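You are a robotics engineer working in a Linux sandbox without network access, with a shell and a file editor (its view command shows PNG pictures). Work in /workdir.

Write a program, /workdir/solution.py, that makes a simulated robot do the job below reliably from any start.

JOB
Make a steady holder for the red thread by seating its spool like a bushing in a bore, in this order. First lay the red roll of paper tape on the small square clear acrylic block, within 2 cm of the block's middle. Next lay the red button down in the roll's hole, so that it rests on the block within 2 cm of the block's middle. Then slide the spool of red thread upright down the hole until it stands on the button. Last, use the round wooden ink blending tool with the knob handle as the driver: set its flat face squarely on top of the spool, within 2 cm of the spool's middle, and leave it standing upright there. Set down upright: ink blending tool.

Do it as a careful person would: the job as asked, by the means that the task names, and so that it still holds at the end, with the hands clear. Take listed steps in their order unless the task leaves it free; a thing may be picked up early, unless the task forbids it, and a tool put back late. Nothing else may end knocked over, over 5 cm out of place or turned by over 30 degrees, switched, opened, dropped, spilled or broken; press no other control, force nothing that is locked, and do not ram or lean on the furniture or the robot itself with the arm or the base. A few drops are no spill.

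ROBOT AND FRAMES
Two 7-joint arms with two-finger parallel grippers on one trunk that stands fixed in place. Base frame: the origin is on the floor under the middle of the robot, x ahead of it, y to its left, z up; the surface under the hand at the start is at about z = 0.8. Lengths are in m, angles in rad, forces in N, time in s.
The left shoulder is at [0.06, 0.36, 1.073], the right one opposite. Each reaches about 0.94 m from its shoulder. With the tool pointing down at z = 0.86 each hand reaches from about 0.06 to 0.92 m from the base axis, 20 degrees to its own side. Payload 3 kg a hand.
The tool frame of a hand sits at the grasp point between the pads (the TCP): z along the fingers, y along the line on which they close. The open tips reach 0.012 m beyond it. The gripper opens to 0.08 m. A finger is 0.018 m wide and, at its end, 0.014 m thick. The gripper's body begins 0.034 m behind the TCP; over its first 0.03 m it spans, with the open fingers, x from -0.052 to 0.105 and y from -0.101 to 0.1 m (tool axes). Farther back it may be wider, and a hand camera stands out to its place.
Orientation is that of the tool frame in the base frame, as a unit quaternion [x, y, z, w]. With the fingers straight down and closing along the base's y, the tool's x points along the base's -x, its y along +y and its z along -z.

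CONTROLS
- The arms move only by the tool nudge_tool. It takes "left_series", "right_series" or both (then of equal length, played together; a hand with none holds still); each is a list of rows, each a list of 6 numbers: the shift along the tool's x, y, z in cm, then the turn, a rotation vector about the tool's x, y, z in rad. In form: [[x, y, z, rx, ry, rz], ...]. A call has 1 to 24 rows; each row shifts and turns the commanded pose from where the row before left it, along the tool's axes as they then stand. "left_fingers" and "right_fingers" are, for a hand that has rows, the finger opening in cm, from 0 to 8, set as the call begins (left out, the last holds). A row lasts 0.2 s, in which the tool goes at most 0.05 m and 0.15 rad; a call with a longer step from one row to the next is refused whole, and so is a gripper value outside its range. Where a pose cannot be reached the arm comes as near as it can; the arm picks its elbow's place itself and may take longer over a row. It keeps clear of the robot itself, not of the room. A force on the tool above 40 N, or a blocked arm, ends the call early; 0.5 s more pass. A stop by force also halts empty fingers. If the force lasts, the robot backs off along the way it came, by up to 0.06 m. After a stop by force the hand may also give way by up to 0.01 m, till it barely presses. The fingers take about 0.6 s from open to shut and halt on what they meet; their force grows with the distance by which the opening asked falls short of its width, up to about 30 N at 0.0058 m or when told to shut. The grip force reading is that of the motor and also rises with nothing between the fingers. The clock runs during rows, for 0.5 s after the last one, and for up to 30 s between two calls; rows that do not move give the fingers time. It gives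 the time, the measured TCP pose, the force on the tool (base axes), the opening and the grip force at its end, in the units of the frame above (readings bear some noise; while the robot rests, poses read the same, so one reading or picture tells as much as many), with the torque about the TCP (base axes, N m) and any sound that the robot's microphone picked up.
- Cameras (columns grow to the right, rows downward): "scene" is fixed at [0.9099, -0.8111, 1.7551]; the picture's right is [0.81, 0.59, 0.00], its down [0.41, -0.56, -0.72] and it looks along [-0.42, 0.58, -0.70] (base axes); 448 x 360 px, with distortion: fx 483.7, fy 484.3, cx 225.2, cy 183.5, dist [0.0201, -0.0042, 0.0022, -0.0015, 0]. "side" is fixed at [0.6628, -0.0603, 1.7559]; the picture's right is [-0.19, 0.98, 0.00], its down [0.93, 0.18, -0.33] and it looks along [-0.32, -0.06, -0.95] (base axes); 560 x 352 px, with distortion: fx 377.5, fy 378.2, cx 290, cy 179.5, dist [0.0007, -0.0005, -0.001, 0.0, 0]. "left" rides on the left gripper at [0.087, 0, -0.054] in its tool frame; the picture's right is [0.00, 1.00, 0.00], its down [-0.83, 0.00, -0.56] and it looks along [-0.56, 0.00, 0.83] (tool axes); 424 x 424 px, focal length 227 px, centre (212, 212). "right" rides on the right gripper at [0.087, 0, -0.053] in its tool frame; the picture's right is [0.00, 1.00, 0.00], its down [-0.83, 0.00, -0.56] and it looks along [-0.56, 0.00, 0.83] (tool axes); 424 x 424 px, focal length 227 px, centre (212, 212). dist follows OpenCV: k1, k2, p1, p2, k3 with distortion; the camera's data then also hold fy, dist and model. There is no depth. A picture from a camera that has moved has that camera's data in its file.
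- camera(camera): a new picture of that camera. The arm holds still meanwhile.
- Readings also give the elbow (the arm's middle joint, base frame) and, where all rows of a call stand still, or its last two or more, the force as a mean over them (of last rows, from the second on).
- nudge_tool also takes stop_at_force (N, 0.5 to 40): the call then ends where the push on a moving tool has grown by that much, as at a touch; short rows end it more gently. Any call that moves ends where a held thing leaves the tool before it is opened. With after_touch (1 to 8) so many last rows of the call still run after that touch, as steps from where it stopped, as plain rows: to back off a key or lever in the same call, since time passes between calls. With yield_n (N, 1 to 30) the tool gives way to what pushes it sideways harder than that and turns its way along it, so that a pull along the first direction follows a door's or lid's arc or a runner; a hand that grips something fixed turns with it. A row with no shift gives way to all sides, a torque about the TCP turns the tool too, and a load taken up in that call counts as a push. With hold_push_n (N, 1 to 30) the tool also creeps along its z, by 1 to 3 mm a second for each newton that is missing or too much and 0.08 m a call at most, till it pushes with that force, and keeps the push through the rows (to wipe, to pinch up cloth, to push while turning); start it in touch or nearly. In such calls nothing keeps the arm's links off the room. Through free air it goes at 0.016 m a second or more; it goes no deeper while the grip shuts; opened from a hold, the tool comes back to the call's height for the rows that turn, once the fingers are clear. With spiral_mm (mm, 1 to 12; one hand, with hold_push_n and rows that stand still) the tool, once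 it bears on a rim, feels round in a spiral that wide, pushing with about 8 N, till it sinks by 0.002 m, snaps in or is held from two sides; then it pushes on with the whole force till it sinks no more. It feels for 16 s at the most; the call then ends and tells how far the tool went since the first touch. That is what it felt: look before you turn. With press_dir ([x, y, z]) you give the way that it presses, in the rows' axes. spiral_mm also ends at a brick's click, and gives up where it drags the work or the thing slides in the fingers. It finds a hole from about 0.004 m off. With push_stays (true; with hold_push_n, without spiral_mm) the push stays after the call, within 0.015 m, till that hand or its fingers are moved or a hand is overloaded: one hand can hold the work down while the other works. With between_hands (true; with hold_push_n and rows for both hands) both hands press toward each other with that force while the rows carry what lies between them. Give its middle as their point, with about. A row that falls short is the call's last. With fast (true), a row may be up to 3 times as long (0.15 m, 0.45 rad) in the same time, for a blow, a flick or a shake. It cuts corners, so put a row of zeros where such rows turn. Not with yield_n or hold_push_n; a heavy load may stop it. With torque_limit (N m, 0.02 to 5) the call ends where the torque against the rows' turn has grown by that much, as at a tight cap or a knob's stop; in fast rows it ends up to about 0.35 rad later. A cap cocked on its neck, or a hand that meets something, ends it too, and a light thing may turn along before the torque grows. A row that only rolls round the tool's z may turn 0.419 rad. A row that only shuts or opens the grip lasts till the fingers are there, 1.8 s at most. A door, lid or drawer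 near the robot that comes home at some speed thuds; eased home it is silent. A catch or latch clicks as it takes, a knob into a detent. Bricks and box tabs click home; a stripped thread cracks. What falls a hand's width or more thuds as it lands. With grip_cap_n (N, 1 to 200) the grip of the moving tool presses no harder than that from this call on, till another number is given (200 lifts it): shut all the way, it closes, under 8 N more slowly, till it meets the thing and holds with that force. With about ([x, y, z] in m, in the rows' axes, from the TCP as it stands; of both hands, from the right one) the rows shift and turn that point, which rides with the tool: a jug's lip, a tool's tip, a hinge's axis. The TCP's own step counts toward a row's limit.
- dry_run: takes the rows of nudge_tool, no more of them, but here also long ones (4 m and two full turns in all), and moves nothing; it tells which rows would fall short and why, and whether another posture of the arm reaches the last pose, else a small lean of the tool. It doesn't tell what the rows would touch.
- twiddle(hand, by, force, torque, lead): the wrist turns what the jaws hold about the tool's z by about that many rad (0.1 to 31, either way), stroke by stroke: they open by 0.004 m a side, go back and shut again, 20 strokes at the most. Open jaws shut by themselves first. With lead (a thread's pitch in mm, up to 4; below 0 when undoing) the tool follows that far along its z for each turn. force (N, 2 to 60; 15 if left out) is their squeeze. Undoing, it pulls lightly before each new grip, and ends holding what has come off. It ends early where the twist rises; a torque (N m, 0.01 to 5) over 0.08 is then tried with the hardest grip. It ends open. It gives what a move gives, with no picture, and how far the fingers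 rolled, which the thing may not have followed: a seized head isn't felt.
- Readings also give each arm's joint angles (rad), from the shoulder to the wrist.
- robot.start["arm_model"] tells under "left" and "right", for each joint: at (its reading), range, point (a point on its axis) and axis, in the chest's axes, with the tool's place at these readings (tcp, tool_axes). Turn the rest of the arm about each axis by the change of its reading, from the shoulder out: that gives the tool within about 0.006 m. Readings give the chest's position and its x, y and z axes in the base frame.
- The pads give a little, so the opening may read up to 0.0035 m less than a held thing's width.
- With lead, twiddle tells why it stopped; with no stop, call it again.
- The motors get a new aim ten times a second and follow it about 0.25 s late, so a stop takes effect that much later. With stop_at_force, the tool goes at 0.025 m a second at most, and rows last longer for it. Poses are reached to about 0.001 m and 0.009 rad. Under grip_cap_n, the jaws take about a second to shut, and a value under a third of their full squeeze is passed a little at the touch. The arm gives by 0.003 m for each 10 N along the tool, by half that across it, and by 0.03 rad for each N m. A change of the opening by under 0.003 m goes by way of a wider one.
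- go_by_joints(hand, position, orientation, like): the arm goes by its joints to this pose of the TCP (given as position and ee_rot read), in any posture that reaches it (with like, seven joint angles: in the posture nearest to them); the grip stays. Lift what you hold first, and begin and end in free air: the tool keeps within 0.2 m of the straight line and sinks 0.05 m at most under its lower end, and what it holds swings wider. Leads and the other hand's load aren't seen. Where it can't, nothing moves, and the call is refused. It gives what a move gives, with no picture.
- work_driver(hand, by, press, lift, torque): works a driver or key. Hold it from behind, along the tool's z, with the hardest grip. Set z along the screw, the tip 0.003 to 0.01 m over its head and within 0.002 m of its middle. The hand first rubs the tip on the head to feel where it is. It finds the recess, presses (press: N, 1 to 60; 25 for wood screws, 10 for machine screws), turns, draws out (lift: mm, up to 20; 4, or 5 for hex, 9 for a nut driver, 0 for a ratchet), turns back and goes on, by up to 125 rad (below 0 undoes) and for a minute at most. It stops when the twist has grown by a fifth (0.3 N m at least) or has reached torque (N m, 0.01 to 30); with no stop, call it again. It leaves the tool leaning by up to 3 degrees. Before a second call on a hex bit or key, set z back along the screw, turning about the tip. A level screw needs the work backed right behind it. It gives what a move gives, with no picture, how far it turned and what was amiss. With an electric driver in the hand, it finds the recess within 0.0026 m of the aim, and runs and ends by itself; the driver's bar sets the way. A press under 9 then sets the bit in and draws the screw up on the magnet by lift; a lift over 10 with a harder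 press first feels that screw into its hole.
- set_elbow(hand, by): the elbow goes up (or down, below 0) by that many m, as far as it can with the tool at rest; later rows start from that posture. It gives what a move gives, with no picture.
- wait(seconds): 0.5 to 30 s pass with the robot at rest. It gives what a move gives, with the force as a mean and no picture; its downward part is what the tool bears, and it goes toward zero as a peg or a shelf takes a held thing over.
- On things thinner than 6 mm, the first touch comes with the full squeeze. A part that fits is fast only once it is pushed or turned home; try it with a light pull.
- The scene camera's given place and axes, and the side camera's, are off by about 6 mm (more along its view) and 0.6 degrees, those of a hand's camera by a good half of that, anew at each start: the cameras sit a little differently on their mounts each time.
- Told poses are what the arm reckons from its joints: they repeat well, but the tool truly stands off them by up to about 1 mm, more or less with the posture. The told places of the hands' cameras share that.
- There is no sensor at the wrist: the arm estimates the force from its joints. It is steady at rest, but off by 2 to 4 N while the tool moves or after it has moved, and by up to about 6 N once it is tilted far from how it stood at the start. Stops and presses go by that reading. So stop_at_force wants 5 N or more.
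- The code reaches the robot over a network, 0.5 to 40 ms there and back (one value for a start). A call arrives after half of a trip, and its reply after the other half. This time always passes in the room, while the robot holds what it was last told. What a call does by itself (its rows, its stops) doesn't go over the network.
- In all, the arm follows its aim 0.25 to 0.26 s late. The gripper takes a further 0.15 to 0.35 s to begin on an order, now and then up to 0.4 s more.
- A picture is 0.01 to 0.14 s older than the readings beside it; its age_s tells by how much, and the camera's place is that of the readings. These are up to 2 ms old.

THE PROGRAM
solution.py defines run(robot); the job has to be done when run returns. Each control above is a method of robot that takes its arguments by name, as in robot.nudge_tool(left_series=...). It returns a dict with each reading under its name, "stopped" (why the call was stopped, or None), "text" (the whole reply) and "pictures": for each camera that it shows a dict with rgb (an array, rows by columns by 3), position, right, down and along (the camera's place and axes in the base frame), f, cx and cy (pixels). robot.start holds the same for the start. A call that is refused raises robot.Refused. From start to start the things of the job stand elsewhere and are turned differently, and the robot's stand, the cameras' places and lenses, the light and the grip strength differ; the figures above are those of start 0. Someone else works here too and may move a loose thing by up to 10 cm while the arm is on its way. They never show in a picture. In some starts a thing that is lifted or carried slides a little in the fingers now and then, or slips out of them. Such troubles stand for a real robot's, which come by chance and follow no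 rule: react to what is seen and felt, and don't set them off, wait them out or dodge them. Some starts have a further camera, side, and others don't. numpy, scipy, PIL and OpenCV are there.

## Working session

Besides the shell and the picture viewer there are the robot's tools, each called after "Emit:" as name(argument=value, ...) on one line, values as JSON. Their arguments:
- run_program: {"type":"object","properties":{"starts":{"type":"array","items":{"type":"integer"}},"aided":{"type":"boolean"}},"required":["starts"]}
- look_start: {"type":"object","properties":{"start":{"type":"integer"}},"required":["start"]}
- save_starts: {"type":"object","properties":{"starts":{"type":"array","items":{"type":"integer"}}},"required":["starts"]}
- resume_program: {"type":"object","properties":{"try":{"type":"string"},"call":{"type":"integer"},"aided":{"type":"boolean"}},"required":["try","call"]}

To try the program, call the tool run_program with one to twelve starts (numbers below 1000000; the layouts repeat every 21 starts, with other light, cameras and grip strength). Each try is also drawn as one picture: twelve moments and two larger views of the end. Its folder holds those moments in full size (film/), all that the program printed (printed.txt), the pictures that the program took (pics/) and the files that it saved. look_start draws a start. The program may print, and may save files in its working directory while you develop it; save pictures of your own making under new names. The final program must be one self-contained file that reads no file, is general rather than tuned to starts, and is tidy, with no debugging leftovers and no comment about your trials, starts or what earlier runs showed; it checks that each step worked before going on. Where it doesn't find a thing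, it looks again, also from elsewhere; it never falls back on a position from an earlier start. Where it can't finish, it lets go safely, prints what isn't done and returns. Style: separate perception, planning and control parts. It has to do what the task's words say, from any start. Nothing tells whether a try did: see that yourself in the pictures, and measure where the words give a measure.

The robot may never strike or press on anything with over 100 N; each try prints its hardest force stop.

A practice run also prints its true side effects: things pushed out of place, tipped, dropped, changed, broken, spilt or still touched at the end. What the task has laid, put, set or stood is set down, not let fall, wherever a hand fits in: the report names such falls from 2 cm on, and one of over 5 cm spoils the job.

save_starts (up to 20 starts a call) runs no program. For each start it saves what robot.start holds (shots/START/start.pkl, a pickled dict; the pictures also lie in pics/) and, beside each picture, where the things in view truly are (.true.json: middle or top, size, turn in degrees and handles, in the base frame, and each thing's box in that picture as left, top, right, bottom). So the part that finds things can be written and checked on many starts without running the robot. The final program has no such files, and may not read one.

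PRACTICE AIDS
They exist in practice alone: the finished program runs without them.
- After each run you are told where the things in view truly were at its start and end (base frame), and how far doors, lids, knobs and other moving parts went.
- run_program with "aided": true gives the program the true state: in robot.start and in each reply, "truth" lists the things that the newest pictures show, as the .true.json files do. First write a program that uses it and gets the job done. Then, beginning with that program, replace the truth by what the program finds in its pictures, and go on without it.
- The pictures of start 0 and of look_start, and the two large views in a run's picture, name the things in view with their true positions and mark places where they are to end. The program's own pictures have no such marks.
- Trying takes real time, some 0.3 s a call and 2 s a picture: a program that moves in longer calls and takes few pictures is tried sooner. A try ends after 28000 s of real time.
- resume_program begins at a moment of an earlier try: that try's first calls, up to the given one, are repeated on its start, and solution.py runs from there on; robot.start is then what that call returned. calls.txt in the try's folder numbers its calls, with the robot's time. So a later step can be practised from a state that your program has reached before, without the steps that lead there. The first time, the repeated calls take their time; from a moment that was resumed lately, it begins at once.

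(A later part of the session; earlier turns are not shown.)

```bash
cd /workdir; ls runs | tail -14; for r in runs/05[0-9]*; do echo == $r; wc -l $r/printed.txt; done; grep -h '^##' runs/059*/printed.txt | cut -c1-230
```

```text
048_start141
049_start131
050_start131
051_start131
052_start131
053_start131
054_start131
055_start131
056_start131
057_start131
058_start131
059_start131
060_start131
060_start132
== runs/050_start131
25 runs/050_start131/printed.txt
== runs/051_start131
8 runs/051_start131/printed.txt
== runs/052_start131
24 runs/052_start131/printed.txt
== runs/053_start131
25 runs/053_start131/printed.txt
== runs/054_start131
44 runs/054_start131/printed.txt
== runs/055_start131
12 runs/055_start131/printed.txt
== runs/056_start131
37 runs/056_start131/printed.txt
== runs/057_start131
17 runs/057_start131/printed.txt
== runs/058_start131
42 runs/058_start131/printed.txt
== runs/059_start131
25 runs/059_start131/printed.txt
## start s,t,h [0. 0. 0.] tilt 0.1 F [ 9.7 -2.4 34.8] T [ 0.12 -0.15]  roll [0.617, -0.056, 0.822] y156.0 t1 spool d[-6.0, -2.0, 20.0] y3.0 t19 foot -7.3 low -0.8 w 0.0
## x-1.2 s,t,h [-1.  -0.3 -0.1] tilt 0.1 F [10.6 -2.7 32.9] T [ 0.22 -0.1 ]  roll [0.617, -0.056, 0.822] y156.0 t1 spool d[-5.0, -2.0, 20.0] y3.0 t18 foot -7.4 low -0.6 w 0.0
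## x-2.4 s,t,h [-2.8  0.4 -0.2] tilt 0.1 F [ 9.2 -2.4 32.6] T [ 0.2  -0.14]  roll [0.618, -0.055, 0.822] y156.0 t1 spool d[-5.0, -2.0, 20.0] y3.0 t17 foot -7.5 low -0.5 w 0.0
## x-3.6 s,t,h [-3.6  0.5 -0.6] tilt 0.1 F [10.4 -2.9 32.7] T [ 0.23 -0.18]  roll [0.618, -0.055, 0.822] y156.0 t2 spool d[-4.0, -2.0, 20.0] y3.0 t16 foot -7.6 low -0.4 w 0.0
## x-4.8 s,t,h [-4.5  0.5 -0.7] tilt 0.1 F [ 9.  -2.5 33.6] T [ 0.2 -0.3]  roll [0.619, -0.055, 0.822] y156.0 t2 spool d[-5.0, -2.0, 20.0] y3.0 t15 foot -7.7 low -0.3 w 0.0
## x-6.0 s,t,h [-5.4  0.6 -1. ] tilt 0.1 F [10.5 -1.7 33.2] T [ 0.12 -0.13]  roll [0.619, -0.055, 0.822] y156.0 t3 spool d[-4.0, -2.0, 20.0] y3.0 t14 foot -7.8 low -0.1 w 0.0
## x-7.2 s,t,h [-7.   0.3 -0.6] tilt 0.1 F [ 8.2 -1.2 31.5] T [ 0.21 -0.31]  roll [0.619, -0.055, 0.823] y156.0 t3 spool d[-4.0, -1.0, 19.0] y3.0 t13 foot -7.9 low 0.0 w 0.0
## x-8.4 s,t,h [-8.  -0.2 -1.3] tilt 0.1 F [ 8.7 -0.5 32.8] T [ 0.26 -0.23]  roll [0.619, -0.055, 0.823] y156.0 t4 spool d[-3.0, -1.0, 19.0] y3.0 t12 foot -8.0 low 0.2 w 0.0
## x-9.6 s,t,h [-9.3 -0.  -1.3] tilt 0.2 F [ 7.9 -0.2 32.2] T [ 0.25 -0.15]  roll [0.62, -0.055, 0.823] y156.0 t5 spool d[-3.0, 0.0, 19.0] y4.0 t10 foot -8.1 low 0.5 w 0.0
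## x-10.8 s,t,h [-11.9   0.   -1.1] tilt 0.2 F [ 7.1  1.3 32.1] T [ 0.25 -0.17]  roll [0.621, -0.055, 0.824] y156.0 t7 spool d[-3.0, 0.0, 18.0] y4.0 t8 foot -8.2 low 0.8 w 0.0
## x-12.0 s,t,h [-12.1  -0.2  -1.5] tilt 0.2 F [ 6.6  1.  31. ] T [ 0.23 -0.2 ]  roll [0.621, -0.055, 0.824] y156.0 t7 spool d[-3.0, 0.0, 18.0] y4.0 t8 foot -8.2 low 0.8 w 0.0
## x-13.2 s,t,h [-14.1   0.3  -1.8] tilt 0.1 F [ 5.3  2.1 31.8] T [ 0.25 -0.32]  roll [0.621, -0.055, 0.824] y156.0 t8 spool d[-2.0, 1.0, 18.0] y4.0 t6 foot -8.3 low 1.2 w 0.0
## x-14.4 s,t,h [-15.5   0.2  -2. ] tilt 0.1 F [ 5.2  2.2 31.5] T [ 0.32 -0.31]  roll [0.621, -0.054, 0.824] y156.0 t9 spool d[-1.0, 0.0, 18.0] y4.0 t5 foot -8.4 low 1.4 w 0.0
## x-15.6 s,t,h [-16.4   0.1  -2.3] tilt -0.0 F [ 6.9  1.3 31.8] T [ 0.35 -0.21]  roll [0.621, -0.054, 0.824] y156.0 t9 spool d[-1.0, 0.0, 18.0] y4.0 t4 foot -8.4 low 1.6 w 0.0
## x-16.8 s,t,h [-17.2  -0.   -3.1] tilt -0.0 F [ 6.   1.6 31.6] T [ 0.43 -0.47]  roll [0.622, -0.054, 0.824] y156.0 t8 spool d[-2.0, 1.0, 17.0] y4.0 t4 foot -9.4 low 0.6 w 0.0
## x-18.0 s,t,h [-18.7   0.5  -3.8] tilt -0.1 F [ 6.5  2.3 29.6] T [ 0.41 -0.44]  roll [0.622, -0.054, 0.824] y156.0 t8 spool d[-1.0, 1.0, 17.0] y4.0 t3 foot -9.4 low 0.9 w 0.0
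## x-19.2 s,t,h [-19.2   0.8  -4.5] tilt -0.2 F [ 6.6  4.7 29.7] T [ 0.26 -0.53]  roll [0.622, -0.054, 0.824] y156.0 t6 spool d[-1.0, 1.0, 16.0] y3.0 t3 foot -10.4 low -0.1 w 0.0
## x-20.4 s,t,h [-19.7   0.8  -5.2] tilt -0.2 F [ 6.9  3.8 30.7] T [ 0.24 -0.58]  roll [0.621, -0.053, 0.823] y156.0 t5 spool d[1.0, 0.0, 17.0] y3.0 t3 foot -10.4 low -0.1 w 0.0
## x-21.6 s,t,h [-22.5   0.6  -5.1] tilt -0.3 F [ 5.3  6.  31.3] T [ 0.25 -0.48]  roll [0.622, -0.053, 0.823] y156.0 t6 spool d[1.0, 1.0, 17.0] y3.0 t5 foot -10.4 low -0.6 w 0.0
## x-22.8 s,t,h [-24.1   0.3  -5.3] tilt -0.1 F [ 3.1  5.2 32.9] T [ 0.15 -0.49]  roll [0.622, -0.053, 0.824] y156.0 t7 spool d[2.0, 2.0, 16.0] y3.0 t7 foot -10.3 low -1.0 w 0.0
## ease s,t,h [-24.6   0.2  -5.3] tilt -0.1 F [ 1.1  5.1 20.7] T [ 0.18 -0.38]  roll [0.622, -0.053, 0.824] y156.0 t7 spool d[2.0, 2.0, 16.0] y3.0 t8 foot -10.2 low -1.2 w 0.0
## ease s,t,h [-23.5  -1.3  -5. ] tilt -0.1 F [-0.   2.9 11.5] T [-0.06 -0.31]  roll [0.621, -0.051, 0.824] y157.0 t5 spool d[2.0, 2.0, 16.0] y4.0 t6 foot -10.3 low -0.8 w 0.0
## ease s,t,h [-21.7  -1.3  -5.3] tilt -0.1 F [-0.9  0.3  2.7] T [-0.14 -0.35]  roll [0.621, -0.05, 0.823] y157.0 t3 spool d[1.0, 0.0, 17.0] y4.0 t3 foot -10.4 low -0.1 w 0.0
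```

```bash
cd /workdir; for r in 049 050 051 052 053; do echo == $r; cut -c1-220 runs/${r}_*/printed.txt | grep -v '^pic\|^grip' | head -40; done; ls -t dev/e*.py | head -20
```

```text
== 049
['stopped', 'text', 'time', 'left_position', 'left_ee_rot', 'left_contact_force', 'left_mean force', 'left_ft_torque', 'left_width', 'left_finger_force', 'left_joint angles', 'left_elbow', 'right_position', 'right_ee_rot
red paper tape roll [0.611, -0.058, 0.822] 154.0 0 [0.814, 0.829]
small acrylic block [0.612, -0.058, 0.809] -75.0 0 [0.804, 0.814]
thread spool [0.602, -0.063, 0.843] 1.0 32 [0.815, 0.871]
ink blending tool [0.446, -0.087, 0.832] -45.0 0 [0.8, 0.865]
red paper tape roll [0.611, -0.058, 0.822] 154.0 0 [0.814, 0.829]
small acrylic block [0.612, -0.058, 0.809] -75.0 0 [0.804, 0.814]
thread spool [0.602, -0.063, 0.843] 1.0 32 [0.815, 0.871]
ink blending tool [0.446, -0.087, 0.832] -45.0 0 [0.8, 0.865]
== 050
Pose(position=array([ 0.6164, -0.058 ,  0.9398]), heading=np.float64(-0.6453998437291633), lean=np.float64(-0.001897530547418258), bank=np.float64(-0.0006345126010975921)) roll [0.611, -0.058, 0.822] y154.0 t0 spool d[-9
Pose(position=array([ 0.5952564 , -0.06673804,  0.8553391 ]), heading=np.float64(-2.6354471705114375), lean=np.float64(0.5585053606381853), bank=np.float64(0.0)) 0.1423174512204496
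roll [0.611, -0.058, 0.822] y154.0 t0 spool d[-9.0, -5.0, 21.0] y1.0 t32 foot -4.2 low -0.5
roll [0.611, -0.058, 0.822] y155.0 t2 spool d[-9.0, -5.0, 21.0] y1.0 t33 foot -4.0 low -0.5
## in s,t,h [-1.2 -0.4 -4.2] tilt 31.9 F [-2.1  0.5 -1. ] T [ 0.11 -0.12]  roll [0.611, -0.058, 0.822] y155.0 t2 spool d[-9.0, -5.0, 21.0] y1.0 t33 foot -4.0 low -0.5 w 0.0264
##  F8 a0.5585053606381855 s,t,h [-0.7  0.3 -4.7] tilt 32.4 F [-1.6  0.1  4.7] T [-0.14 -0.03]  roll [0.611, -0.059, 0.822] y155.0 t1 spool d[-9.0, -5.0, 20.0] y0.0 t34 foot -4.8 low -1.5 w 0.0264
##  F14 a0.5585053606381855 s,t,h [ 0.3  0.8 -5.1] tilt 32.5 F [-1.  -2.1 12.2] T [-0.14 -0.11]  roll [0.611, -0.059, 0.822] y156.0 t0 spool d[-9.0, -5.0, 20.0] y0.0 t35 foot -4.6 low -1.5 w 0.0264
##  F16 a0.5 s,t,h [ 0.6  1.4 -5.9] tilt 29.1 F [ 1.8  0.2 12.3] T [-0.01 -0.03]  roll [0.613, -0.059, 0.822] y156.0 t1 spool d[-10.0, -5.0, 20.0] y0.0 t34 foot -4.8 low -1.5 w 0.0264
##  F18 a0.44 s,t,h [ 1.   1.7 -6.8] tilt 25.9 F [ 2.6 -1.  14.9] T [ 0.07 -0.05]  roll [0.614, -0.059, 0.822] y156.0 t1 spool d[-9.0, -5.0, 20.0] y1.0 t33 foot -5.0 low -1.5 w 0.0264
##  F20 a0.38 s,t,h [ 0.9  1.9 -7.1] tilt 22.3 F [ 4.6 -0.4 18.7] T [ 0.08 -0.12]  roll [0.615, -0.059, 0.822] y156.0 t0 spool d[-9.0, -4.0, 20.0] y1.0 t30 foot -5.6 low -1.5 w 0.0264
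##  F22 a0.32 s,t,h [ 0.7  1.6 -7.9] tilt 19.2 F [ 4.4  1.7 20.1] T [ 0.15 -0.08]  roll [0.616, -0.058, 0.822] y156.0 t0 spool d[-8.0, -4.0, 20.0] y1.0 t29 foot -5.8 low -1.4 w 0.0264
##  F25 a0.26 s,t,h [-0.3  0.9 -8.4] tilt 15.4 F [ 7.6  4.2 23.1] T [0.03 0.16]  roll [0.618, -0.056, 0.822] y156.0 t0 spool d[-8.0, -4.0, 20.0] y1.0 t28 foot -5.9 low -1.4 w 0.0266
##  F28 a0.2 s,t,h [ 0.3  0.7 -8.7] tilt 11.9 F [ 7.8  0.6 26.5] T [0.13 0.1 ]  roll [0.619, -0.055, 0.822] y156.0 t0 spool d[-8.0, -4.0, 20.0] y2.0 t27 foot -6.1 low -1.4 w 0.0266
##  F30 a0.14 s,t,h [-2.9 -0.1 -9.4] tilt 8.9 F [ 4.5  1.7 29. ] T [0.09 0.17]  roll [0.623, -0.052, 0.822] y157.0 t0 spool d[-8.0, -3.0, 20.0] y2.0 t26 foot -6.3 low -1.3 w 0.0266
##  F30 a0.08 s,t,h [-0.9 -0.5 -9.7] tilt 5.2 F [ 5.9 -2.1 30.4] T [0.01 0.08]  roll [0.623, -0.052, 0.822] y157.0 t1 spool d[-8.0, -3.0, 20.0] y2.0 t26 foot -6.3 low -1.3 w 0.0266
##  F30 a0.03 s,t,h [-0.1 -0.8 -9.7] tilt 2.6 F [ 9.1 -3.1 29.7] T [0.22 0.17]  roll [0.623, -0.052, 0.822] y157.0 t1 spool d[-7.0, -3.0, 20.0] y2.0 t25 foot -6.4 low -1.3 w 0.0269
##  F30 a0 s,t,h [-2.3  0.2 -9.9] tilt 0.8 F [ 3.4 -2.1 29.9] T [0.26 0.18]  roll [0.627, -0.051, 0.822] y157.0 t2 spool d[-7.0, -3.0, 20.0] y3.0 t25 foot -6.4 low -1.3 w 0.0269
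##  F30 a0 s,t,h [-2.1  0.2 -9.9] tilt 0.8 F [ 0.4 -1.  29.3] T [0.31 0.09]  roll [0.627, -0.051, 0.822] y157.0 t2 spool d[-8.0, -3.0, 20.0] y3.0 t25 foot -6.4 low -1.3 w 0.0269
== 051
## over s,t,h [-0.1 -0.3  4.1] tilt 0.0 F [ 0.1  0.3 -0.1] T [ 0.   -0.12]  roll [0.611, -0.058, 0.822] y154.0 t0 spool d[-9.0, -5.0, 21.0] y1.0 t32 foot -4.2 low -0.5 w 0.0
## F8 x0 s,t,h [ 0.  -0.1  0.1] tilt 0.0 F [-0.  -1.3  0. ] T [ 0.21 -0.11]  roll [0.611, -0.058, 0.822] y154.0 t0 spool d[-9.0, -5.0, 21.0] y1.0 t32 foot -4.2 low -0.5 w 0.0
## F8 x-2 s,t,h [-1.8 -0.  -2.4] tilt -0.1 F [0.3 0.6 1.6] T [ 0.05 -0.15]  roll [0.612, -0.058, 0.822] y154.0 t1 spool d[-10.0, -4.0, 20.0] y0.0 t34 foot -4.8 low -1.5 w 0.0
## F10 x-4 s,t,h [-3.2  0.5 -2.5] tilt -0.1 F [2.1 0.  8.9] T [ 0.07 -0.26]  roll [0.614, -0.057, 0.822] y155.0 t1 spool d[-10.0, -5.0, 20.0] y-1.0 t35 foot -4.6 low -1.5 w 0.0
## F14 x-6 s,t,h [-6.   1.  -2.3] tilt -0.1 F [ 2.6  0.1 11.4] T [ 0.08 -0.29]  roll [0.616, -0.056, 0.822] y155.0 t2 spool d[-10.0, -5.0, 20.0] y-1.0 t34 foot -4.8 low -1.5 w 0.0
roll [0.617, -0.055, 0.822] y155.0 t2 spool d[-10.0, -5.0, 20.0] y-1.0 t35 foot -4.6 low -1.5
== 052
Pose(position=array([ 0.59618335, -0.06622422,  0.853643  ]), heading=np.float64(-1.064650843716541), lean=np.float64(0.0), bank=np.float64(-0.5585053606381856)) 0.14190366197549242
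roll [0.611, -0.058, 0.822] y154.0 t0 spool d[-9.0, -5.0, 21.0] y1.0 t32 foot -4.2 low -0.5
roll [0.611, -0.058, 0.822] y154.0 t2 spool d[-8.0, -5.0, 21.0] y1.0 t32 foot -4.2 low -0.5
## in s,t,h [-1.6 -0.6 -3.8] tilt 32.0 F [-1.   0.2 -0.6] T [ 0.11 -0.03]  roll [0.611, -0.058, 0.822] y154.0 t2 spool d[-8.0, -5.0, 21.0] y1.0 t32 foot -4.2 low -0.5 w 0.0269
##  F6 a0.5585053606381855 s,t,h [-2.1  0.4 -4.3] tilt 32.1 F [ 0.1 -0.4  4.7] T [ 0.03 -0.06]  roll [0.612, -0.058, 0.822] y155.0 t1 spool d[-9.0, -5.0, 21.0] y1.0 t32 foot -4.2 low -0.5 w 0.0269
##  F8 a0.5 s,t,h [-2.7  1.  -4.7] tilt 29.1 F [0.2 0.8 4.9] T [0.1  0.07]  roll [0.613, -0.059, 0.822] y155.0 t1 spool d[-8.0, -4.0, 21.0] y1.0 t29 foot -4.8 low -0.4 w 0.0269
##  F10 a0.44 s,t,h [-3.2  1.1 -4.8] tilt 25.9 F [-0.4  1.5  9.2] T [ 0.17 -0.02]  roll [0.614, -0.058, 0.822] y155.0 t2 spool d[-8.0, -4.0, 21.0] y2.0 t26 foot -5.3 low -0.3 w 0.0269
##  F12 a0.38 s,t,h [-3.7  0.9 -4.8] tilt 22.5 F [-0.2 -0.1 12.3] T [0.01 0.14]  roll [0.614, -0.058, 0.822] y155.0 t3 spool d[-6.0, -3.0, 22.0] y2.0 t23 foot -4.7 low 0.9 w 0.0269
##  F14 a0.32 s,t,h [-4.8  0.7 -4.4] tilt 19.0 F [-0.6  1.6 11. ] T [0.01 0.08]  roll [0.615, -0.057, 0.823] y156.0 t5 spool d[-5.0, -3.0, 22.0] y3.0 t20 foot -4.2 low 2.1 w 0.0269
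##  F16 a0.26 s,t,h [-4.9 -0.3 -9. ] tilt 15.5 F [ 3.  -0.1 12.4] T [-0.12 -0.01]  roll [0.613, -0.059, 0.825] y153.0 t11 spool d[-5.0, 0.0, 22.0] y2.0 t16 foot -2.6 low 4.6 w 0.0161
##  F18 a0.2 s,t,h [-5.2  0.4 -9.1] tilt 12.0 F [ 1.3  0.2 14.8] T [-0.04  0.08]  roll [0.614, -0.058, 0.825] y154.0 t12 spool d[-3.0, -1.0, 23.0] y3.0 t13 foot -1.9 low 6.0 w 0.0161
##  F20 a0.14 s,t,h [-5.6  0.9 -9. ] tilt 8.8 F [ 3.2 -0.6 19.2] T [0.11 0.13]  roll [0.615, -0.058, 0.825] y154.0 t14 spool d[-3.0, 0.0, 23.0] y3.0 t11 foot -2.1 low 6.3 w 0.0161
##  F20 a0.08 s,t,h [-6.   1.  -8.8] tilt 5.4 F [ 0.7  1.3 19.9] T [0.1  0.21]  roll [0.616, -0.058, 0.826] y154.0 t16 spool d[-2.0, 1.0, 23.0] y3.0 t8 foot -1.2 low 7.8 w 0.0161
##  F20 a0.03 s,t,h [-6.5  0.7 -8.3] tilt 2.4 F [ 2.9 -0.6 20.5] T [0.13 0.07]  roll [0.617, -0.057, 0.827] y153.0 t18 spool d[-1.0, 1.0, 22.0] y3.0 t6 foot -1.3 low 8.2 w 0.0161
##  F20 a-0.03 s,t,h [-7.1 -0.4 -7.7] tilt -0.7 F [ 1.1  1.7 20.1] T [0.27 0.18]  roll [0.617, -0.056, 0.828] y153.0 t21 spool d[0.0, 2.0, 22.0] y3.0 t5 foot -0.4 low 9.4 w 0.0161
##  F20 a-0.09 s,t,h [-7.8 -0.6 -7.3] tilt -4.4 F [ 2.2  0.1 23. ] T [0.15 0.18]  roll [0.618, -0.055, 0.828] y152.0 t25 spool d[1.0, 2.0, 22.0] y3.0 t6 foot -0.3 low 9.2 w 0.0161
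##  F20 a-0.15 s,t,h [-8.7 -0.4 -6.5] tilt -8.1 F [ 1.1 -1.5 22.5] T [0.13 0.02]  roll [0.619, -0.055, 0.829] y151.0 t28 spool d[3.0, 3.0, 22.0] y3.0 t8 foot 0.8 low 9.8 w 0.0161
== 053
## over s,t,h [0.2 0.3 3.7] tilt 0.3 F [ 0.5 -0.3 -1. ] T [ 0.11 -0.09]  roll [0.611, -0.058, 0.822] y154.0 t0 spool d[-9.0, -5.0, 21.0] y1.0 t32 foot -4.2 low -0.5 w 0.0
## F8 x0 s,t,h [ 0.1 -0.5  1.1] tilt 0.3 F [-0.1  0.8  0.3] T [ 0.03 -0.13]  roll [0.611, -0.058, 0.822] y154.0 t0 spool d[-9.0, -5.0, 21.0] y1.0 t32 foot -4.2 low -0.5 w 0.0
## F10 x0 s,t,h [ 0.3  0.3 -2.3] tilt 0.3 F [-0.9  1.1 -0.1] T [ 0.05 -0.26]  roll [0.611, -0.058, 0.822] y154.0 t0 spool d[-9.0, -5.0, 20.0] y0.0 t34 foot -4.8 low -1.5 w 0.0
## F18 x-1 s,t,h [-0.4  1.  -2.4] tilt 0.2 F [0.6 0.1 4.9] T [ 0.13 -0.29]  roll [0.612, -0.058, 0.822] y155.0 t1 spool d[-9.0, -5.0, 20.0] y-1.0 t35 foot -4.6 low -1.5 w 0.0
## F26 x-2 s,t,h [-1.3  1.6 -2.6] tilt 0.3 F [ 2.5 -0.9  9.9] T [ 0.11 -0.24]  roll [0.614, -0.057, 0.822] y155.0 t2 spool d[-10.0, -6.0, 20.0] y-1.0 t36 foot -4.4 low -1.4 w 0.0
## F32 x-3 s,t,h [-2.1  1.5 -2.4] tilt 0.3 F [ 3.8  0.6 14.5] T [-0.04 -0.15]  roll [0.614, -0.057, 0.822] y155.0 t2 spool d[-9.0, -6.0, 20.0] y-1.0 t35 foot -4.6 low -1.5 w 0.0
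## F34 x-4 s,t,h [-3.8  1.3 -2.5] tilt 0.1 F [ 4.4  0.4 19.4] T [ 0.06 -0.09]  roll [0.614, -0.057, 0.822] y155.0 t2 spool d[-9.0, -5.0, 20.0] y-1.0 t33 foot -5.0 low -1.5 w 0.0
## F34 x-5.5 s,t,h [-6.1  1.2 -2.2] tilt 0.2 F [ 3.2 -0.5 23. ] T [ 0.2  -0.14]  roll [0.615, -0.057, 0.822] y156.0 t1 spool d[-9.0, -4.0, 20.0] y0.0 t30 foot -5.6 low -1.5 w 0.0
## F35 x-7 s,t,h [-7.7  1.4 -2.5] tilt 0.3 F [ 3.6 -1.6 28.8] T [ 0.14 -0.14]  roll [0.615, -0.057, 0.822] y156.0 t0 spool d[-8.0, -4.0, 20.0] y1.0 t29 foot -5.8 low -1.4 w 0.0
## F35 x-8.5 s,t,h [-8.4  1.2 -2.5] tilt 0.2 F [ 4.2 -0.9 32.2] T [ 0.07 -0.13]  roll [0.615, -0.057, 0.822] y156.0 t0 spool d[-7.0, -4.0, 20.0] y1.0 t28 foot -5.9 low -1.4 w 0.0
## F35 x-10 s,t,h [-9.8  1.4 -2.6] tilt 0.2 F [ 4.8 -1.1 33.3] T [ 0.06 -0.09]  roll [0.615, -0.056, 0.822] y156.0 t0 spool d[-7.0, -4.0, 20.0] y1.0 t26 foot -6.3 low -1.3 w 0.0
## F35 x-11.5 s,t,h [-11.6   1.1  -2.7] tilt 0.3 F [ 6.   1.2 35.4] T [-0.01 -0.08]  roll [0.616, -0.056, 0.822] y156.0 t0 spool d[-7.0, -4.0, 20.0] y1.0 t25 foot -6.4 low -1.3 w 0.0
## F35 x-13 s,t,h [-12.6   0.5  -2.9] tilt 0.3 F [ 5.7  1.  33.9] T [ 0.09 -0.02]  roll [0.616, -0.056, 0.822] y156.0 t0 spool d[-7.0, -3.0, 20.0] y2.0 t23 foot -6.7 low -1.1 w 0.0
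## F35 x-14.5 s,t,h [-13.7  -0.3  -2.9] tilt 0.3 F [ 6.2 -0.9 33.5] T [ 0.18 -0.09]  roll [0.616, -0.056, 0.822] y156.0 t0 spool d[-7.0, -3.0, 20.0] y2.0 t22 foot -6.9 low -1.0 w 0.0
## F35 x-16 s,t,h [-15.   -0.6  -3.1] tilt 0.2 F [ 7.7 -2.2 36.4] T [ 0.08 -0.19]  roll [0.616, -0.056, 0.822] y156.0 t0 spool d[-6.0, -2.0, 20.0] y2.0 t21 foot -7.0 low -1.0 w 0.0
## F35 x-17.5 s,t,h [-16.2  -0.4  -3.4] tilt 0.2 F [ 9.  -2.1 35.8] T [ 0.1  -0.11]  roll [0.617, -0.056, 0.822] y156.0 t0 spool d[-6.0, -2.0, 20.0] y2.0 t20 foot -7.2 low -0.9 w 0.0
## F35 x-19 s,t,h [-17.4  -0.2  -3.3] tilt 0.1 F [ 9.7 -2.4 34.8] T [ 0.12 -0.15]  roll [0.617, -0.056, 0.822] y156.0 t1 spool d[-6.0, -2.0, 20.0] y3.0 t19 foot -7.3 low -0.8 w 0.0
## F35 x-20.5 s,t,h [-19.8   0.   -3.6] tilt 0.1 F [ 9.8 -2.8 34.3] T [ 0.2  -0.14]  roll [0.618, -0.055, 0.822] y156.0 t1 spool d[-5.0, -2.0, 20.0] y3.0 t18 foot -7.4 low -0.6 w 0.0
## F35 x-22 s,t,h [-20.8   0.4  -3.6] tilt 0.1 F [10.9 -2.8 34.7] T [ 0.16 -0.19]  roll [0.619, -0.055, 0.822] y156.0 t1 spool d[-5.0, -2.0, 20.0] y3.0 t16 foot -7.6 low -0.4 w 0.0
## F35 x-23.5 s,t,h [-22.8   0.6  -3.7] tilt 0.1 F [10.3 -3.1 34.7] T [ 0.23 -0.24]  roll [0.619, -0.055, 0.822] y156.0 t3 spool d[-4.0, -2.0, 20.0] y3.0 t14 foot -7.8 low -0.1 w 0.0
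## F35 x-25 s,t,h [-24.5   0.4  -3.8] tilt 0.1 F [ 8.7  0.3 35.7] T [ 0.12 -0.35]  roll [0.62, -0.055, 0.823] y156.0 t4 spool d[-4.0, -1.0, 19.0] y3.0 t13 foot -7.9 low 0.0 w 0.0
## F35 x-26.5 s,t,h [-26.3   0.3  -4. ] tilt 0.2 F [ 9.5  0.7 34.5] T [ 0.11 -0.15]  roll [0.62, -0.055, 0.823] y156.0 t5 spool d[-3.0, -1.0, 19.0] y3.0 t11 foot -8.1 low 0.3 w 0.0
roll [0.622, -0.052, 0.823] y157.0 t4 spool d[-4.0, -1.0, 19.0] y4.0 t14 foot -7.8 low -0.1
dev/e80.py
dev/e79.py
dev/e78.py
dev/e77.py
dev/e76.py
dev/e75.py
dev/e74.py
dev/e73.py
dev/e72.py
dev/e71.py
dev/e70.py
dev/e61.py
dev/e60.py
dev/e24.py
dev/e23.py
dev/e22.py
dev/ed.py
dev/e21.py
dev/e20.py
dev/e19.py
```

```bash
cd /workdir; for r in 056 057 058; do echo == $r; cut -c1-200 runs/${r}_*/printed.txt | grep -v '^pic\|^grip' | head -44; done
```

```text
== 056
roll [0.618, -0.055, 0.822] y157.0 t1 spool d[-6.0, -3.0, 20.0] y3.0 t19 foot -7.3 low -0.8
edge 0.013422502312049113 0.01661664922197984
  settle t 526.6 p [ 0.5973 -0.0656  0.8926] err [ 0.7  0.9 -0.4] None F [0.4, -0.8, -0.5] w 0.0379 0.1 stop 
  settle t 527.3 p [ 0.5966 -0.0674  0.8924] err [-0.  -0.9 -0.6] None F [0.8, 0.6, -2.2] w 0.0379 0.0 stop 
  settle t 528.0 p [ 0.5963 -0.0662  0.8938] err [-0.3  0.3  0.8] None F [1.5, 0.4, -1.9] w 0.0379 0.0 stop 
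  settle t 530.9 p [ 0.6096 -0.0589  0.8498] err [-0.1  0.4  0.3] None F [0.5, 0.5, -1.1] w 0.0379 0.1 stop 
  settle t 531.6 p [ 0.6099 -0.0598  0.8492] err [ 0.2 -0.5 -0.3] None F [1.3, 0.3, -1.5] w 0.0379 0.0 stop 
  settle t 532.4 p [ 0.61   -0.0593  0.8498] err [ 0.3 -0.   0.3] None F [0.9, -0.2, -1.2] w 0.0379 0.0 stop 
roll [0.618, -0.055, 0.822] y157.0 t1 spool d[-6.0, -3.0, 20.0] y3.0 t19 foot -7.3 low -0.8
roll [0.618, -0.055, 0.822] y157.0 t1 spool d[-6.0, -3.0, 20.0] y3.0 t19 foot -7.3 low -0.8
b [-0.000285   -0.01661665  0.012     ]
## in s,t,h [1.1 0.2 4.1] tilt 19.0 F [-1.6  0.6 -1.9] T [-0.04 -0.21]  roll [0.618, -0.055, 0.822] y157.0 t1 spool d[-6.0, -3.0, 20.0] y3.0 t19 foot -7.3 low -0.8 w 0.0281
##  F10 a0.33161255787892263 s,t,h [ 1.2  0.1 -0.2] tilt 18.8 F [-1.6  0.6 -0.2] T [-0.07 -0.29]  roll [0.618, -0.055, 0.823] y156.0 t3 spool d[-8.0, -3.0, 19.0] y2.0 t24 foot -6.6 low -1.2 w 0.0281
##  F10 a0.33161255787892263 s,t,h [ 1.2  0.5 -1.1] tilt 18.7 F [ 0.4 -0.   7.8] T [-0.12 -0.42]  roll [0.618, -0.055, 0.824] y156.0 t7 spool d[-9.0, -4.0, 18.0] y1.0 t31 foot -5.4 low -1.5 w 0.0278
##  F20 a0.33161255787892263 s,t,h [ 1.2  1.4 -1.2] tilt 18.6 F [ 3.2 -1.3 15.7] T [-0.1  -0.45]  roll [0.619, -0.056, 0.825] y156.0 t12 spool d[-11.0, -4.0, 17.0] y-1.0 t38 foot -3.9 low -1.4 w 0.027
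##  F28 a0.33161255787892263 s,t,h [ 1.2  1.7 -1.3] tilt 18.5 F [ 4.4 -4.  23.9] T [-0.11 -0.61]  roll [0.619, -0.056, 0.825] y157.0 t11 spool d[-11.0, -4.0, 17.0] y-1.0 t38 foot -3.9 low -1.4 w 0.027
##  F33 a0.33161255787892263 s,t,h [ 1.   1.7 -1.4] tilt 18.4 F [ 5.7 -4.3 30.5] T [-0.27 -0.72]  roll [0.619, -0.056, 0.825] y157.0 t11 spool d[-11.0, -4.0, 17.0] y-1.0 t38 foot -3.9 low -1.4 w 0.027
##  F34 a0.2966125578789226 s,t,h [ 0.9  1.8 -1.3] tilt 16.4 F [ 6.1 -3.8 34. ] T [-0.21 -0.68]  roll [0.62, -0.056, 0.825] y157.0 t10 spool d[-11.0, -3.0, 17.0] y0.0 t37 foot -4.1 low -1.4 w 0.0276
##  F34 a0.2616125578789226 s,t,h [ 0.   1.6 -1.3] tilt 14.8 F [ 6.7 -2.6 34.2] T [-0.13 -0.67]  roll [0.62, -0.055, 0.824] y157.0 t9 spool d[-11.0, -4.0, 18.0] y1.0 t35 foot -4.6 low -1.5 w 0.0276
##  F34 a0.22661255787892262 s,t,h [-0.4  1.5 -1.2] tilt 12.8 F [ 6.   3.1 31.3] T [-0.14 -0.63]  roll [0.62, -0.055, 0.824] y157.0 t7 spool d[-10.0, -3.0, 18.0] y2.0 t33 foot -5.0 low -1.5 w 0.0276
##  F34 a0.19161255787892262 s,t,h [-0.9  1.1 -1. ] tilt 10.9 F [ 4.6  4.4 34.2] T [ 0.03 -0.57]  roll [0.621, -0.055, 0.823] y157.0 t5 spool d[-10.0, -2.0, 19.0] y3.0 t31 foot -5.4 low -1.5 w 0.0278
##  F34 a0.15661255787892261 s,t,h [-1.7  1.3 -0.7] tilt 8.8 F [ 3.2  5.9 33.4] T [-0.09 -0.39]  roll [0.621, -0.054, 0.823] y157.0 t3 spool d[-9.0, -3.0, 19.0] y3.0 t28 foot -5.9 low -1.4 w 0.0278
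##  F34 a0.12161255787892261 s,t,h [-2.   1.  -0.7] tilt 7.1 F [-0.2  8.2 31.4] T [ 0.01 -0.31]  roll [0.621, -0.054, 0.822] y157.0 t2 spool d[-8.0, -2.0, 20.0] y3.0 t26 foot -6.3 low -1.3 w 0.0281
##  F34 a0.08661255787892261 s,t,h [-2.6  0.7 -0.8] tilt 5.5 F [-0.5  9.  35.1] T [-0.07 -0.04]  roll [0.621, -0.054, 0.822] y157.0 t0 spool d[-7.0, -2.0, 20.0] y4.0 t24 foot -6.6 low -1.2 w 0.0281
##  F34 a0.051612557878922605 s,t,h [-2.4  0.3 -0.6] tilt 4.4 F [-2.6 11.4 35.4] T [-0.04  0.09]  roll [0.621, -0.054, 0.822] y157.0 t0 spool d[-7.0, -1.0, 20.0] y4.0 t23 foot -6.7 low -1.1 w 0.0281
##  F34 a0.016612557878922574 s,t,h [-2.   0.1 -0.2] tilt 2.7 F [-4.8  7.4 34.8] T [0.06 0.32]  roll [0.621, -0.053, 0.822] y157.0 t0 spool d[-7.0, -2.0, 20.0] y4.0 t22 foot -6.9 low -1.0 w 0.0288
##  F34 a-0.018387442121077402 s,t,h [-2.   0.1  0.8] tilt 0.7 F [-6.7  7.9 34.9] T [0.09 0.37]  roll [0.621, -0.053, 0.822] y157.0 t0 spool d[-7.0, -2.0, 20.0] y4.0 t21 foot -7.0 low -1.0 w 0.0288
##  F34 a-0.05338744212107738 s,t,h [-1.7 -0.2  1.4] tilt -0.9 F [-6.9  7.7 35.6] T [0.15 0.5 ]  roll [0.62, -0.053, 0.822] y157.0 t0 spool d[-7.0, -2.0, 20.0] y4.0 t21 foot -7.0 low -1.0 w 0.029
##  F34 a-0.08838744212107741 s,t,h [-1.1 -0.9  2.2] tilt -3.1 F [-7.7  7.6 36.2] T [-0.01  0.31]  roll [0.619, -0.053, 0.822] y157.0 t0 spool d[-6.0, -1.0, 20.0] y4.0 t20 foot -7.2 low -0.9 w 0.0288
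##  F34 a-0.12338744212107744 s,t,h [-0.9 -1.   3.1] tilt -4.6 F [-8.4  7.7 36.3] T [-0.13  0.65]  roll [0.619, -0.053, 0.822] y157.0 t0 spool d[-6.0, -1.0, 20.0] y4.0 t20 foot -7.2 low -0.9 w 0.0293
##  F34 a-0.15838744212107742 s,t,h [-1.5 -0.6  4.9] tilt -5.8 F [ 1.4 -0.4  2.5] T [ 0.01 -0.13] stopped in row 2 (left hand): the force on the too roll [0.623, -0.051, 0.822] y157.0 t1 spool d[-6.0,
roll [0.629, -0.048, 0.822] y157.0 t4 spool d[-7.0, -1.0, 20.0] y4.0 t22 foot -6.9 low -1.0
== 057
## over s,t,h [0.2 0.3 3.7] tilt 0.3 F [ 0.5 -0.3 -1. ] T [ 0.11 -0.09]  roll [0.611, -0.058, 0.822] y154.0 t0 spool d[-9.0, -5.0, 21.0] y1.0 t32 foot -4.2 low -0.5 w 0.0
## F8 x0.0 s,t,h [ 0.1  0.3 -0.3] tilt 0.3 F [-0.1 -0.3  0.9] T [ 0.14 -0.12]  roll [0.611, -0.058, 0.822] y154.0 t0 spool d[-9.0, -5.0, 21.0] y1.0 t32 foot -4.2 low -0.5 w 0.0
## F8 x0.0 s,t,h [ 0.6 -0.4 -2.4] tilt 0.3 F [0.9 0.8 1.9] T [ 0.07 -0.1 ]  roll [0.611, -0.057, 0.822] y154.0 t1 spool d[-9.0, -5.0, 20.0] y0.0 t34 foot -4.8 low -1.5 w 0.0
## F7 x2.0 s,t,h [ 2.   0.6 -2.5] tilt 0.3 F [0.6 0.  6.9] T [ 0.04 -0.17]  roll [0.612, -0.057, 0.822] y155.0 t2 spool d[-10.0, -6.0, 20.0] y-1.0 t36 foot -4.4 low -1.4 w 0.0
## F7 x4.0 s,t,h [ 3.9  0.5 -2.6] tilt 0.3 F [-0.4  0.3  4.8] T [ 0.02 -0.17]  roll [0.611, -0.058, 0.823] y156.0 t2 spool d[-10.0, -5.0, 19.0] y-2.0 t39 foot -3.7 low -1.3 w 0.0
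## F7 x6.0 s,t,h [ 5.2  0.3 -2.8] tilt 0.4 F [0.3 0.1 8.6] T [-0.04 -0.15]  roll [0.611, -0.058, 0.823] y156.0 t1 spool d[-11.0, -6.0, 19.0] y-2.0 t40 foot -3.4 low -1.3 w 0.0
## F7 x8.0 s,t,h [ 7.3 -0.2 -3.1] tilt 0.3 F [0.5 1.5 5.7] T [-0.17 -0.11]  roll [0.611, -0.058, 0.823] y156.0 t1 spool d[-12.0, -6.0, 19.0] y-4.0 t42 foot -2.9 low -1.1 w 0.0
## F7 x10.0 s,t,h [10.   0.1 -3.4] tilt 0.3 F [-0.3  1.1  3.5] T [-0.08 -0.21]  roll [0.61, -0.058, 0.823] y156.0 t4 spool d[-12.0, -7.0, 19.0] y-5.0 t46 foot -1.9 low -0.8 w 0.0
## F14 x9.0 s,t,h [ 9.9 -0.  -3.8] tilt 0.4 F [ 3.1  0.9 11.9] T [-0.1  -0.13]  roll [0.612, -0.057, 0.824] y156.0 t5 spool d[-13.0, -7.0, 18.0] y-6.0 t48 foot -1.4 low -0.6 w 0.0
## F22 x8.0 s,t,h [ 9.4  0.2 -3.9] tilt 0.2 F [0.9 2.9 7.8] T [-0.22 -0.11]  roll [0.612, -0.057, 0.823] y157.0 t4 spool d[-12.0, -7.0, 18.0] y-6.0 t47 foot -2.6 low -1.7 w 0.0
## F30 x7.0 s,t,h [  6.7  -3.2 -19.5] tilt 0.0 F [-0.1 -0.4  0. ] T [ 0.03 -0.19]  roll [0.632, -0.039, 0.835] y141.0 t62 spool d[-20.0, -12.0, -2.0] y-87.0 t105 foot 9.6 low 7.3 w 0.0
## ease s,t,h [  6.7  -3.2 -19.4] tilt 0.0 F [-0.6 -0.8  0.2] T [ 0.09 -0.21]  roll [0.632, -0.039, 0.835] y141.0 t62 spool d[-20.0, -12.0, -2.0] y-87.0 t105 foot 9.6 low 7.3 w 0.0
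## ease s,t,h [  6.7  -3.2 -19.4] tilt 0.0 F [-0.2 -1.  -0.3] T [ 0.12 -0.18]  roll [0.632, -0.039, 0.835] y141.0 t62 spool d[-20.0, -12.0, -2.0] y-87.0 t105 foot 9.6 low 7.3 w 0.0
## ease s,t,h [  6.7  -3.2 -19.4] tilt 0.0 F [-0.1 -0.8 -0.8] T [ 0.1  -0.18]  roll [0.632, -0.039, 0.835] y141.0 t62 spool d[-20.0, -12.0, -2.0] y-87.0 t105 foot 9.6 low 7.3 w 0.0
roll [0.632, -0.039, 0.835] y141.0 t62 spool d[-20.0, -12.0, -2.0] y-87.0 t105 foot 9.6 low 7.3
== 058
roll [0.603, -0.063, 0.822] y155.0 t4 spool d[-11.0, -7.0, 20.0] y-3.0 t41 foot -3.2 low -1.2
## over s,t,h [ 0.4 -0.1  4.7] tilt 0.1 F [ 0.2 -0.7 -0.7] T [-0.02 -0.09]  roll [0.603, -0.063, 0.822] y155.0 t4 spool d[-11.0, -7.0, 20.0] y-3.0 t41 foot -3.2 low -1.2 w 0.0
## F8 x0.0 s,t,h [ 0.1 -0.2  1.5] tilt 0.1 F [ 0.3 -0.3 -0.3] T [-0.03 -0.03]  roll [0.603, -0.063, 0.822] y155.0 t4 spool d[-11.0, -7.0, 20.0] y-3.0 t41 foot -3.2 low -1.2 w 0.0
## F8 x-1.0 s,t,h [-0.9 -0.3 -1.9] tilt 0.1 F [ 0.4  0.  -0.9] T [-0.02 -0.02]  roll [0.603, -0.063, 0.823] y156.0 t4 spool d[-11.0, -7.0, 18.0] y-4.0 t42 foot -3.9 low -2.1 w 0.0
## F14 x-2.0 s,t,h [-1.3  0.3 -3.3] tilt 0.2 F [1.8 0.5 6. ] T [-0.12 -0.03]  roll [0.604, -0.063, 0.822] y156.0 t2 spool d[-11.0, -7.0, 19.0] y-4.0 t43 foot -3.7 low -2.1 w 0.0
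## F22 x-3.0 s,t,h [-2.   0.5 -3.8] tilt 0.2 F [ 3.1 -1.4 10.9] T [0.08 0.04]  roll [0.605, -0.063, 0.822] y156.0 t3 spool d[-11.0, -7.0, 18.0] y-4.0 t44 foot -4.4 low -3.0 w 0.0
## F30 x-4.0 s,t,h [-2.9  0.5 -4.1] tilt 0.4 F [ 2.2 -0.9 15. ] T [ 0.06 -0.11]  roll [0.606, -0.063, 0.821] y156.0 t2 spool d[-11.0, -6.0, 19.0] y-4.0 t44 foot -4.4 low -3.0 w 0.0
## F34 x-5.5 s,t,h [-4.4  1.5 -2.2] tilt 0.4 F [0.8 0.1 5.3] T [-0.01 -0.19] stopped in row 5 (left hand): the force on the too roll [0.607, -0.062, 0.823] y157.0 t3 spool d[-11.0, -7.0, 18.0] y-4.0 t
## F35 x-7.2 s,t,h [-5.8  0.6 -3.5] tilt -0.2 F [1.7 0.1 7.7] T [ 0.06 -0.23]  roll [0.607, -0.062, 0.824] y157.0 t7 spool d[-13.0, -8.0, 17.0] y-5.0 t48 foot -2.4 low -1.6 w 0.0
## F35 x-8.9 s,t,h [-6.7  0.7 -3.5] tilt -0.2 F [ 5.5  0.  15.2] T [ 0.17 -0.11]  roll [0.607, -0.062, 0.823] y157.0 t5 spool d[-12.0, -7.0, 18.0] y-5.0 t47 foot -2.6 low -1.7 w 0.0
## F35 x-10.6 s,t,h [-9.2  0.9 -3.1] tilt -0.1 F [ 5.6  1.1 22.5] T [-0.   -0.25]  roll [0.608, -0.062, 0.823] y157.0 t2 spool d[-12.0, -7.0, 18.0] y-4.0 t44 foot -3.4 low -2.0 w 0.0
## F35 x-12.3 s,t,h [-11.7   1.   -2.6] tilt -0.1 F [ 6.5 -0.1 29. ] T [ 0.05 -0.29]  roll [0.608, -0.062, 0.822] y157.0 t1 spool d[-11.0, -6.0, 20.0] y-3.0 t42 foot -2.9 low -1.1 w 0.0
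## F35 x-14.0 s,t,h [-12.1   0.9  -2.6] tilt -0.1 F [ 7.5  1.3 34.9] T [-0.08 -0.41]  roll [0.608, -0.062, 0.822] y157.0 t1 spool d[-11.0, -6.0, 20.0] y-3.0 t42 foot -2.9 low -1.1 w 0.0
## F35 x-15.7 s,t,h [-13.8   0.9  -2.3] tilt -0.1 F [ 9.1  0.6 33.7] T [-0.02 -0.31]  roll [0.609, -0.061, 0.822] y157.0 t1 spool d[-11.0, -6.0, 20.0] y-2.0 t40 foot -3.4 low -1.3 w 0.0
## F35 x-17.4 s,t,h [-16.7   0.3  -2.1] tilt -0.1 F [ 7.2  0.5 34.9] T [ 0.1  -0.44]  roll [0.609, -0.061, 0.822] y157.0 t0 spool d[-9.0, -5.0, 20.0] y-1.0 t37 foot -4.1 low -1.4 w 0.0
## F35 x-19.1 s,t,h [-18.7   0.9  -1.5] tilt -0.1 F [0.6 0.6 3.6] T [-0.06 -0.26] stopped in row 3 (left hand): the force on the too roll [0.613, -0.059, 0.822] y157.0 t1 spool d[-10.0, -6.0, 20.0] y-
## F35 x-20.8 s,t,h [-19.3   1.   -1.4] tilt -0.1 F [ 2.5 -0.   9.9] T [-0.05 -0.23]  roll [0.613, -0.058, 0.823] y157.0 t3 spool d[-10.0, -7.0, 19.0] y-2.0 t38 foot -3.9 low -1.4 w 0.0
## F35 x-22.5 s,t,h [-22.4   0.8  -1.7] tilt -0.0 F [ 2.2  0.5 17.3] T [ 0.02 -0.24]  roll [0.616, -0.057, 0.823] y157.0 t2 spool d[-10.0, -6.0, 19.0] y-2.0 t39 foot -3.7 low -1.3 w 0.0
## F35 x-24.2 s,t,h [-23.4   0.8  -1.8] tilt 0.0 F [ 3.  -0.1 21.7] T [-0.03 -0.4 ]  roll [0.616, -0.057, 0.823] y157.0 t3 spool d[-10.0, -6.0, 19.0] y-1.0 t38 foot -3.9 low -1.4 w 0.0
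## F35 x-25.9 s,t,h [-24.9   0.7  -1.6] tilt -0.0 F [ 5.  -0.4 29. ] T [-0.02 -0.42]  roll [0.617, -0.056, 0.822] y157.0 t2 spool d[-10.0, -6.0, 20.0] y-1.0 t37 foot -4.1 low -1.4 w 0.0
## F35 x-27.6 s,t,h [-27.5   0.2  -1.7] tilt 0.0 F [ 4.5  0.7 35.3] T [ 0.04 -0.4 ]  roll [0.618, -0.056, 0.822] y157.0 t2 spool d[-10.0, -5.0, 20.0] y0.0 t35 foot -4.6 low -1.5 w 0.0
## F35 x-29.3 s,t,h [-29.3   0.3  -1.3] tilt 0.1 F [ 4.8 -0.4 35.1] T [ 0.05 -0.3 ]  roll [0.618, -0.056, 0.822] y157.0 t1 spool d[-9.0, -5.0, 20.0] y0.0 t33 foot -5.0 low -1.5 w 0.0
## F35 x-31.0 s,t,h [-31.9   0.   -1.3] tilt 0.1 F [ 3.2 -0.5 34.2] T [ 0.1  -0.38]  roll [0.618, -0.055, 0.822] y157.0 t0 spool d[-8.0, -5.0, 20.0] y1.0 t30 foot -5.6 low -1.5 w 0.0
## F35 x-32.7 s,t,h [-33.1  -0.   -1.4] tilt 0.0 F [ 4.5  0.1 32.6] T [ 0.08 -0.43]  roll [0.619, -0.055, 0.822] y157.0 t0 spool d[-8.0, -5.0, 20.0] y1.0 t29 foot -5.8 low -1.4 w 0.0
## F35 x-34.4 s,t,h [-33.7  -0.2  -1.4] tilt 0.0 F [ 5.1 -0.9 35. ] T [-0.04 -0.48]  roll [0.619, -0.055, 0.822] y157.0 t0 spool d[-8.0, -5.0, 20.0] y2.0 t28 foot -5.9 low -1.4 w 0.0
## F35 x-36.1 s,t,h [-35.1  -0.   -1.5] tilt -0.0 F [ 6.4 -1.7 35.3] T [ 0.03 -0.5 ]  roll [0.619, -0.055, 0.822] y157.0 t0 spool d[-7.0, -4.0, 20.0] y2.0 t26 foot -6.3 low -1.3 w 0.0
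## F35 x-37.8 s,t,h [-37.   -0.1  -1.5] tilt 0.0 F [ 6.6  0.3 35. ] T [ 0.01 -0.44]  roll [0.619, -0.055, 0.822] y157.0 t0 spool d[-6.0, -4.0, 20.0] y2.0 t25 foot -6.4 low -1.3 w 0.0
## F35 x-39.5 s,t,h [-38.2   0.2  -1.8] tilt -0.2 F [ 6.8 -1.6 36.8] T [-0.04 -0.54]  roll [0.62, -0.055, 0.822] y157.0 t0 spool d[-7.0, -3.0, 20.0] y2.0 t23 foot -6.7 low -1.1 w 0.0
## F35 x-41.2 s,t,h [-39.7   0.1  -1.8] tilt -0.1 F [ 7.3 -1.2 34.9] T [-0.05 -0.46]  roll [0.62, -0.055, 0.822] y157.0 t0 spool d[-6.0, -3.0, 20.0] y2.0 t21 foot -7.0 low -1.0 w 0.0
## F35 x-42.9 s,t,h [-41.1   0.3  -1.9] tilt -0.3 F [10.3 -1.  35.8] T [-0.13 -0.5 ]  roll [0.62, -0.054, 0.822] y157.0 t0 spool d[-5.0, -4.0, 20.0] y2.0 t20 foot -7.2 low -0.9 w 0.0
## F35 x-44.6 s,t,h [-42.5   0.2  -2.4] tilt -0.3 F [ 9.9 -1.4 34.3] T [-0.08 -0.53]  roll [0.621, -0.054, 0.822] y157.0 t1 spool d[-5.0, -3.0, 20.0] y3.0 t19 foot -7.3 low -0.8 w 0.0
## F35 x-46.3 s,t,h [-46.9  -0.3  -2.1] tilt -0.2 F [ 0.4 -1.6  5. ] T [-0.05 -0.3 ] stopped in row 3 (left hand): the force on the too roll [0.624, -0.052, 0.822] y157.0 t1 spool d[-5.0, -3.0, 20.0] 
## F35 x-48.0 s,t,h [-47.5   0.3  -1.8] tilt 0.1 F [ 2.5 -0.4 11.1] T [-0.06 -0.36]  roll [0.625, -0.052, 0.822] y157.0 t3 spool d[-5.0, -3.0, 20.0] y2.0 t19 foot -7.3 low -0.8 w 0.0
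## F35 x-49.7 s,t,h [-49.    0.8  -1.8] tilt 0.0 F [ 4.3 -0.8 17.9] T [-0.1  -0.35]  roll [0.626, -0.051, 0.823] y157.0 t5 spool d[-5.0, -4.0, 19.0] y2.0 t18 foot -7.4 low -0.6 w 0.0
## F35 x-51.4 s,t,h [-50.3   0.6  -1.9] tilt -0.0 F [ 5.3 -0.2 22.7] T [-0.03 -0.45]  roll [0.626, -0.051, 0.823] y157.0 t5 spool d[-4.0, -3.0, 19.0] y2.0 t17 foot -7.5 low -0.5 w 0.0
## ease s,t,h [-50.9   0.5  -2. ] tilt 0.1 F [ 3.7 -1.  17.3] T [-0.12 -0.4 ]  roll [0.627, -0.051, 0.823] y157.0 t6 spool d[-5.0, -3.0, 19.0] y2.0 t17 foot -7.5 low -0.5 w 0.0
## ease s,t,h [-50.5   0.4  -2.1] tilt 0.1 F [ 1.7 -0.4 11.3] T [-0.19 -0.4 ]  roll [0.627, -0.051, 0.823] y157.0 t6 spool d[-5.0, -3.0, 19.0] y2.0 t17 foot -7.5 low -0.5 w 0.0
## ease s,t,h [-50.7   0.6  -2.1] tilt 0.1 F [-0.3 -1.9  5.1] T [ 0.05 -0.4 ]  roll [0.628, -0.051, 0.823] y157.0 t7 spool d[-6.0, -3.0, 19.0] y2.0 t18 foot -7.4 low -0.6 w 0.0
roll [0.628, -0.051, 0.823] y157.0 t7 spool d[-6.0, -3.0, 19.0] y2.0 t19 foot -7.3 low -0.8
```

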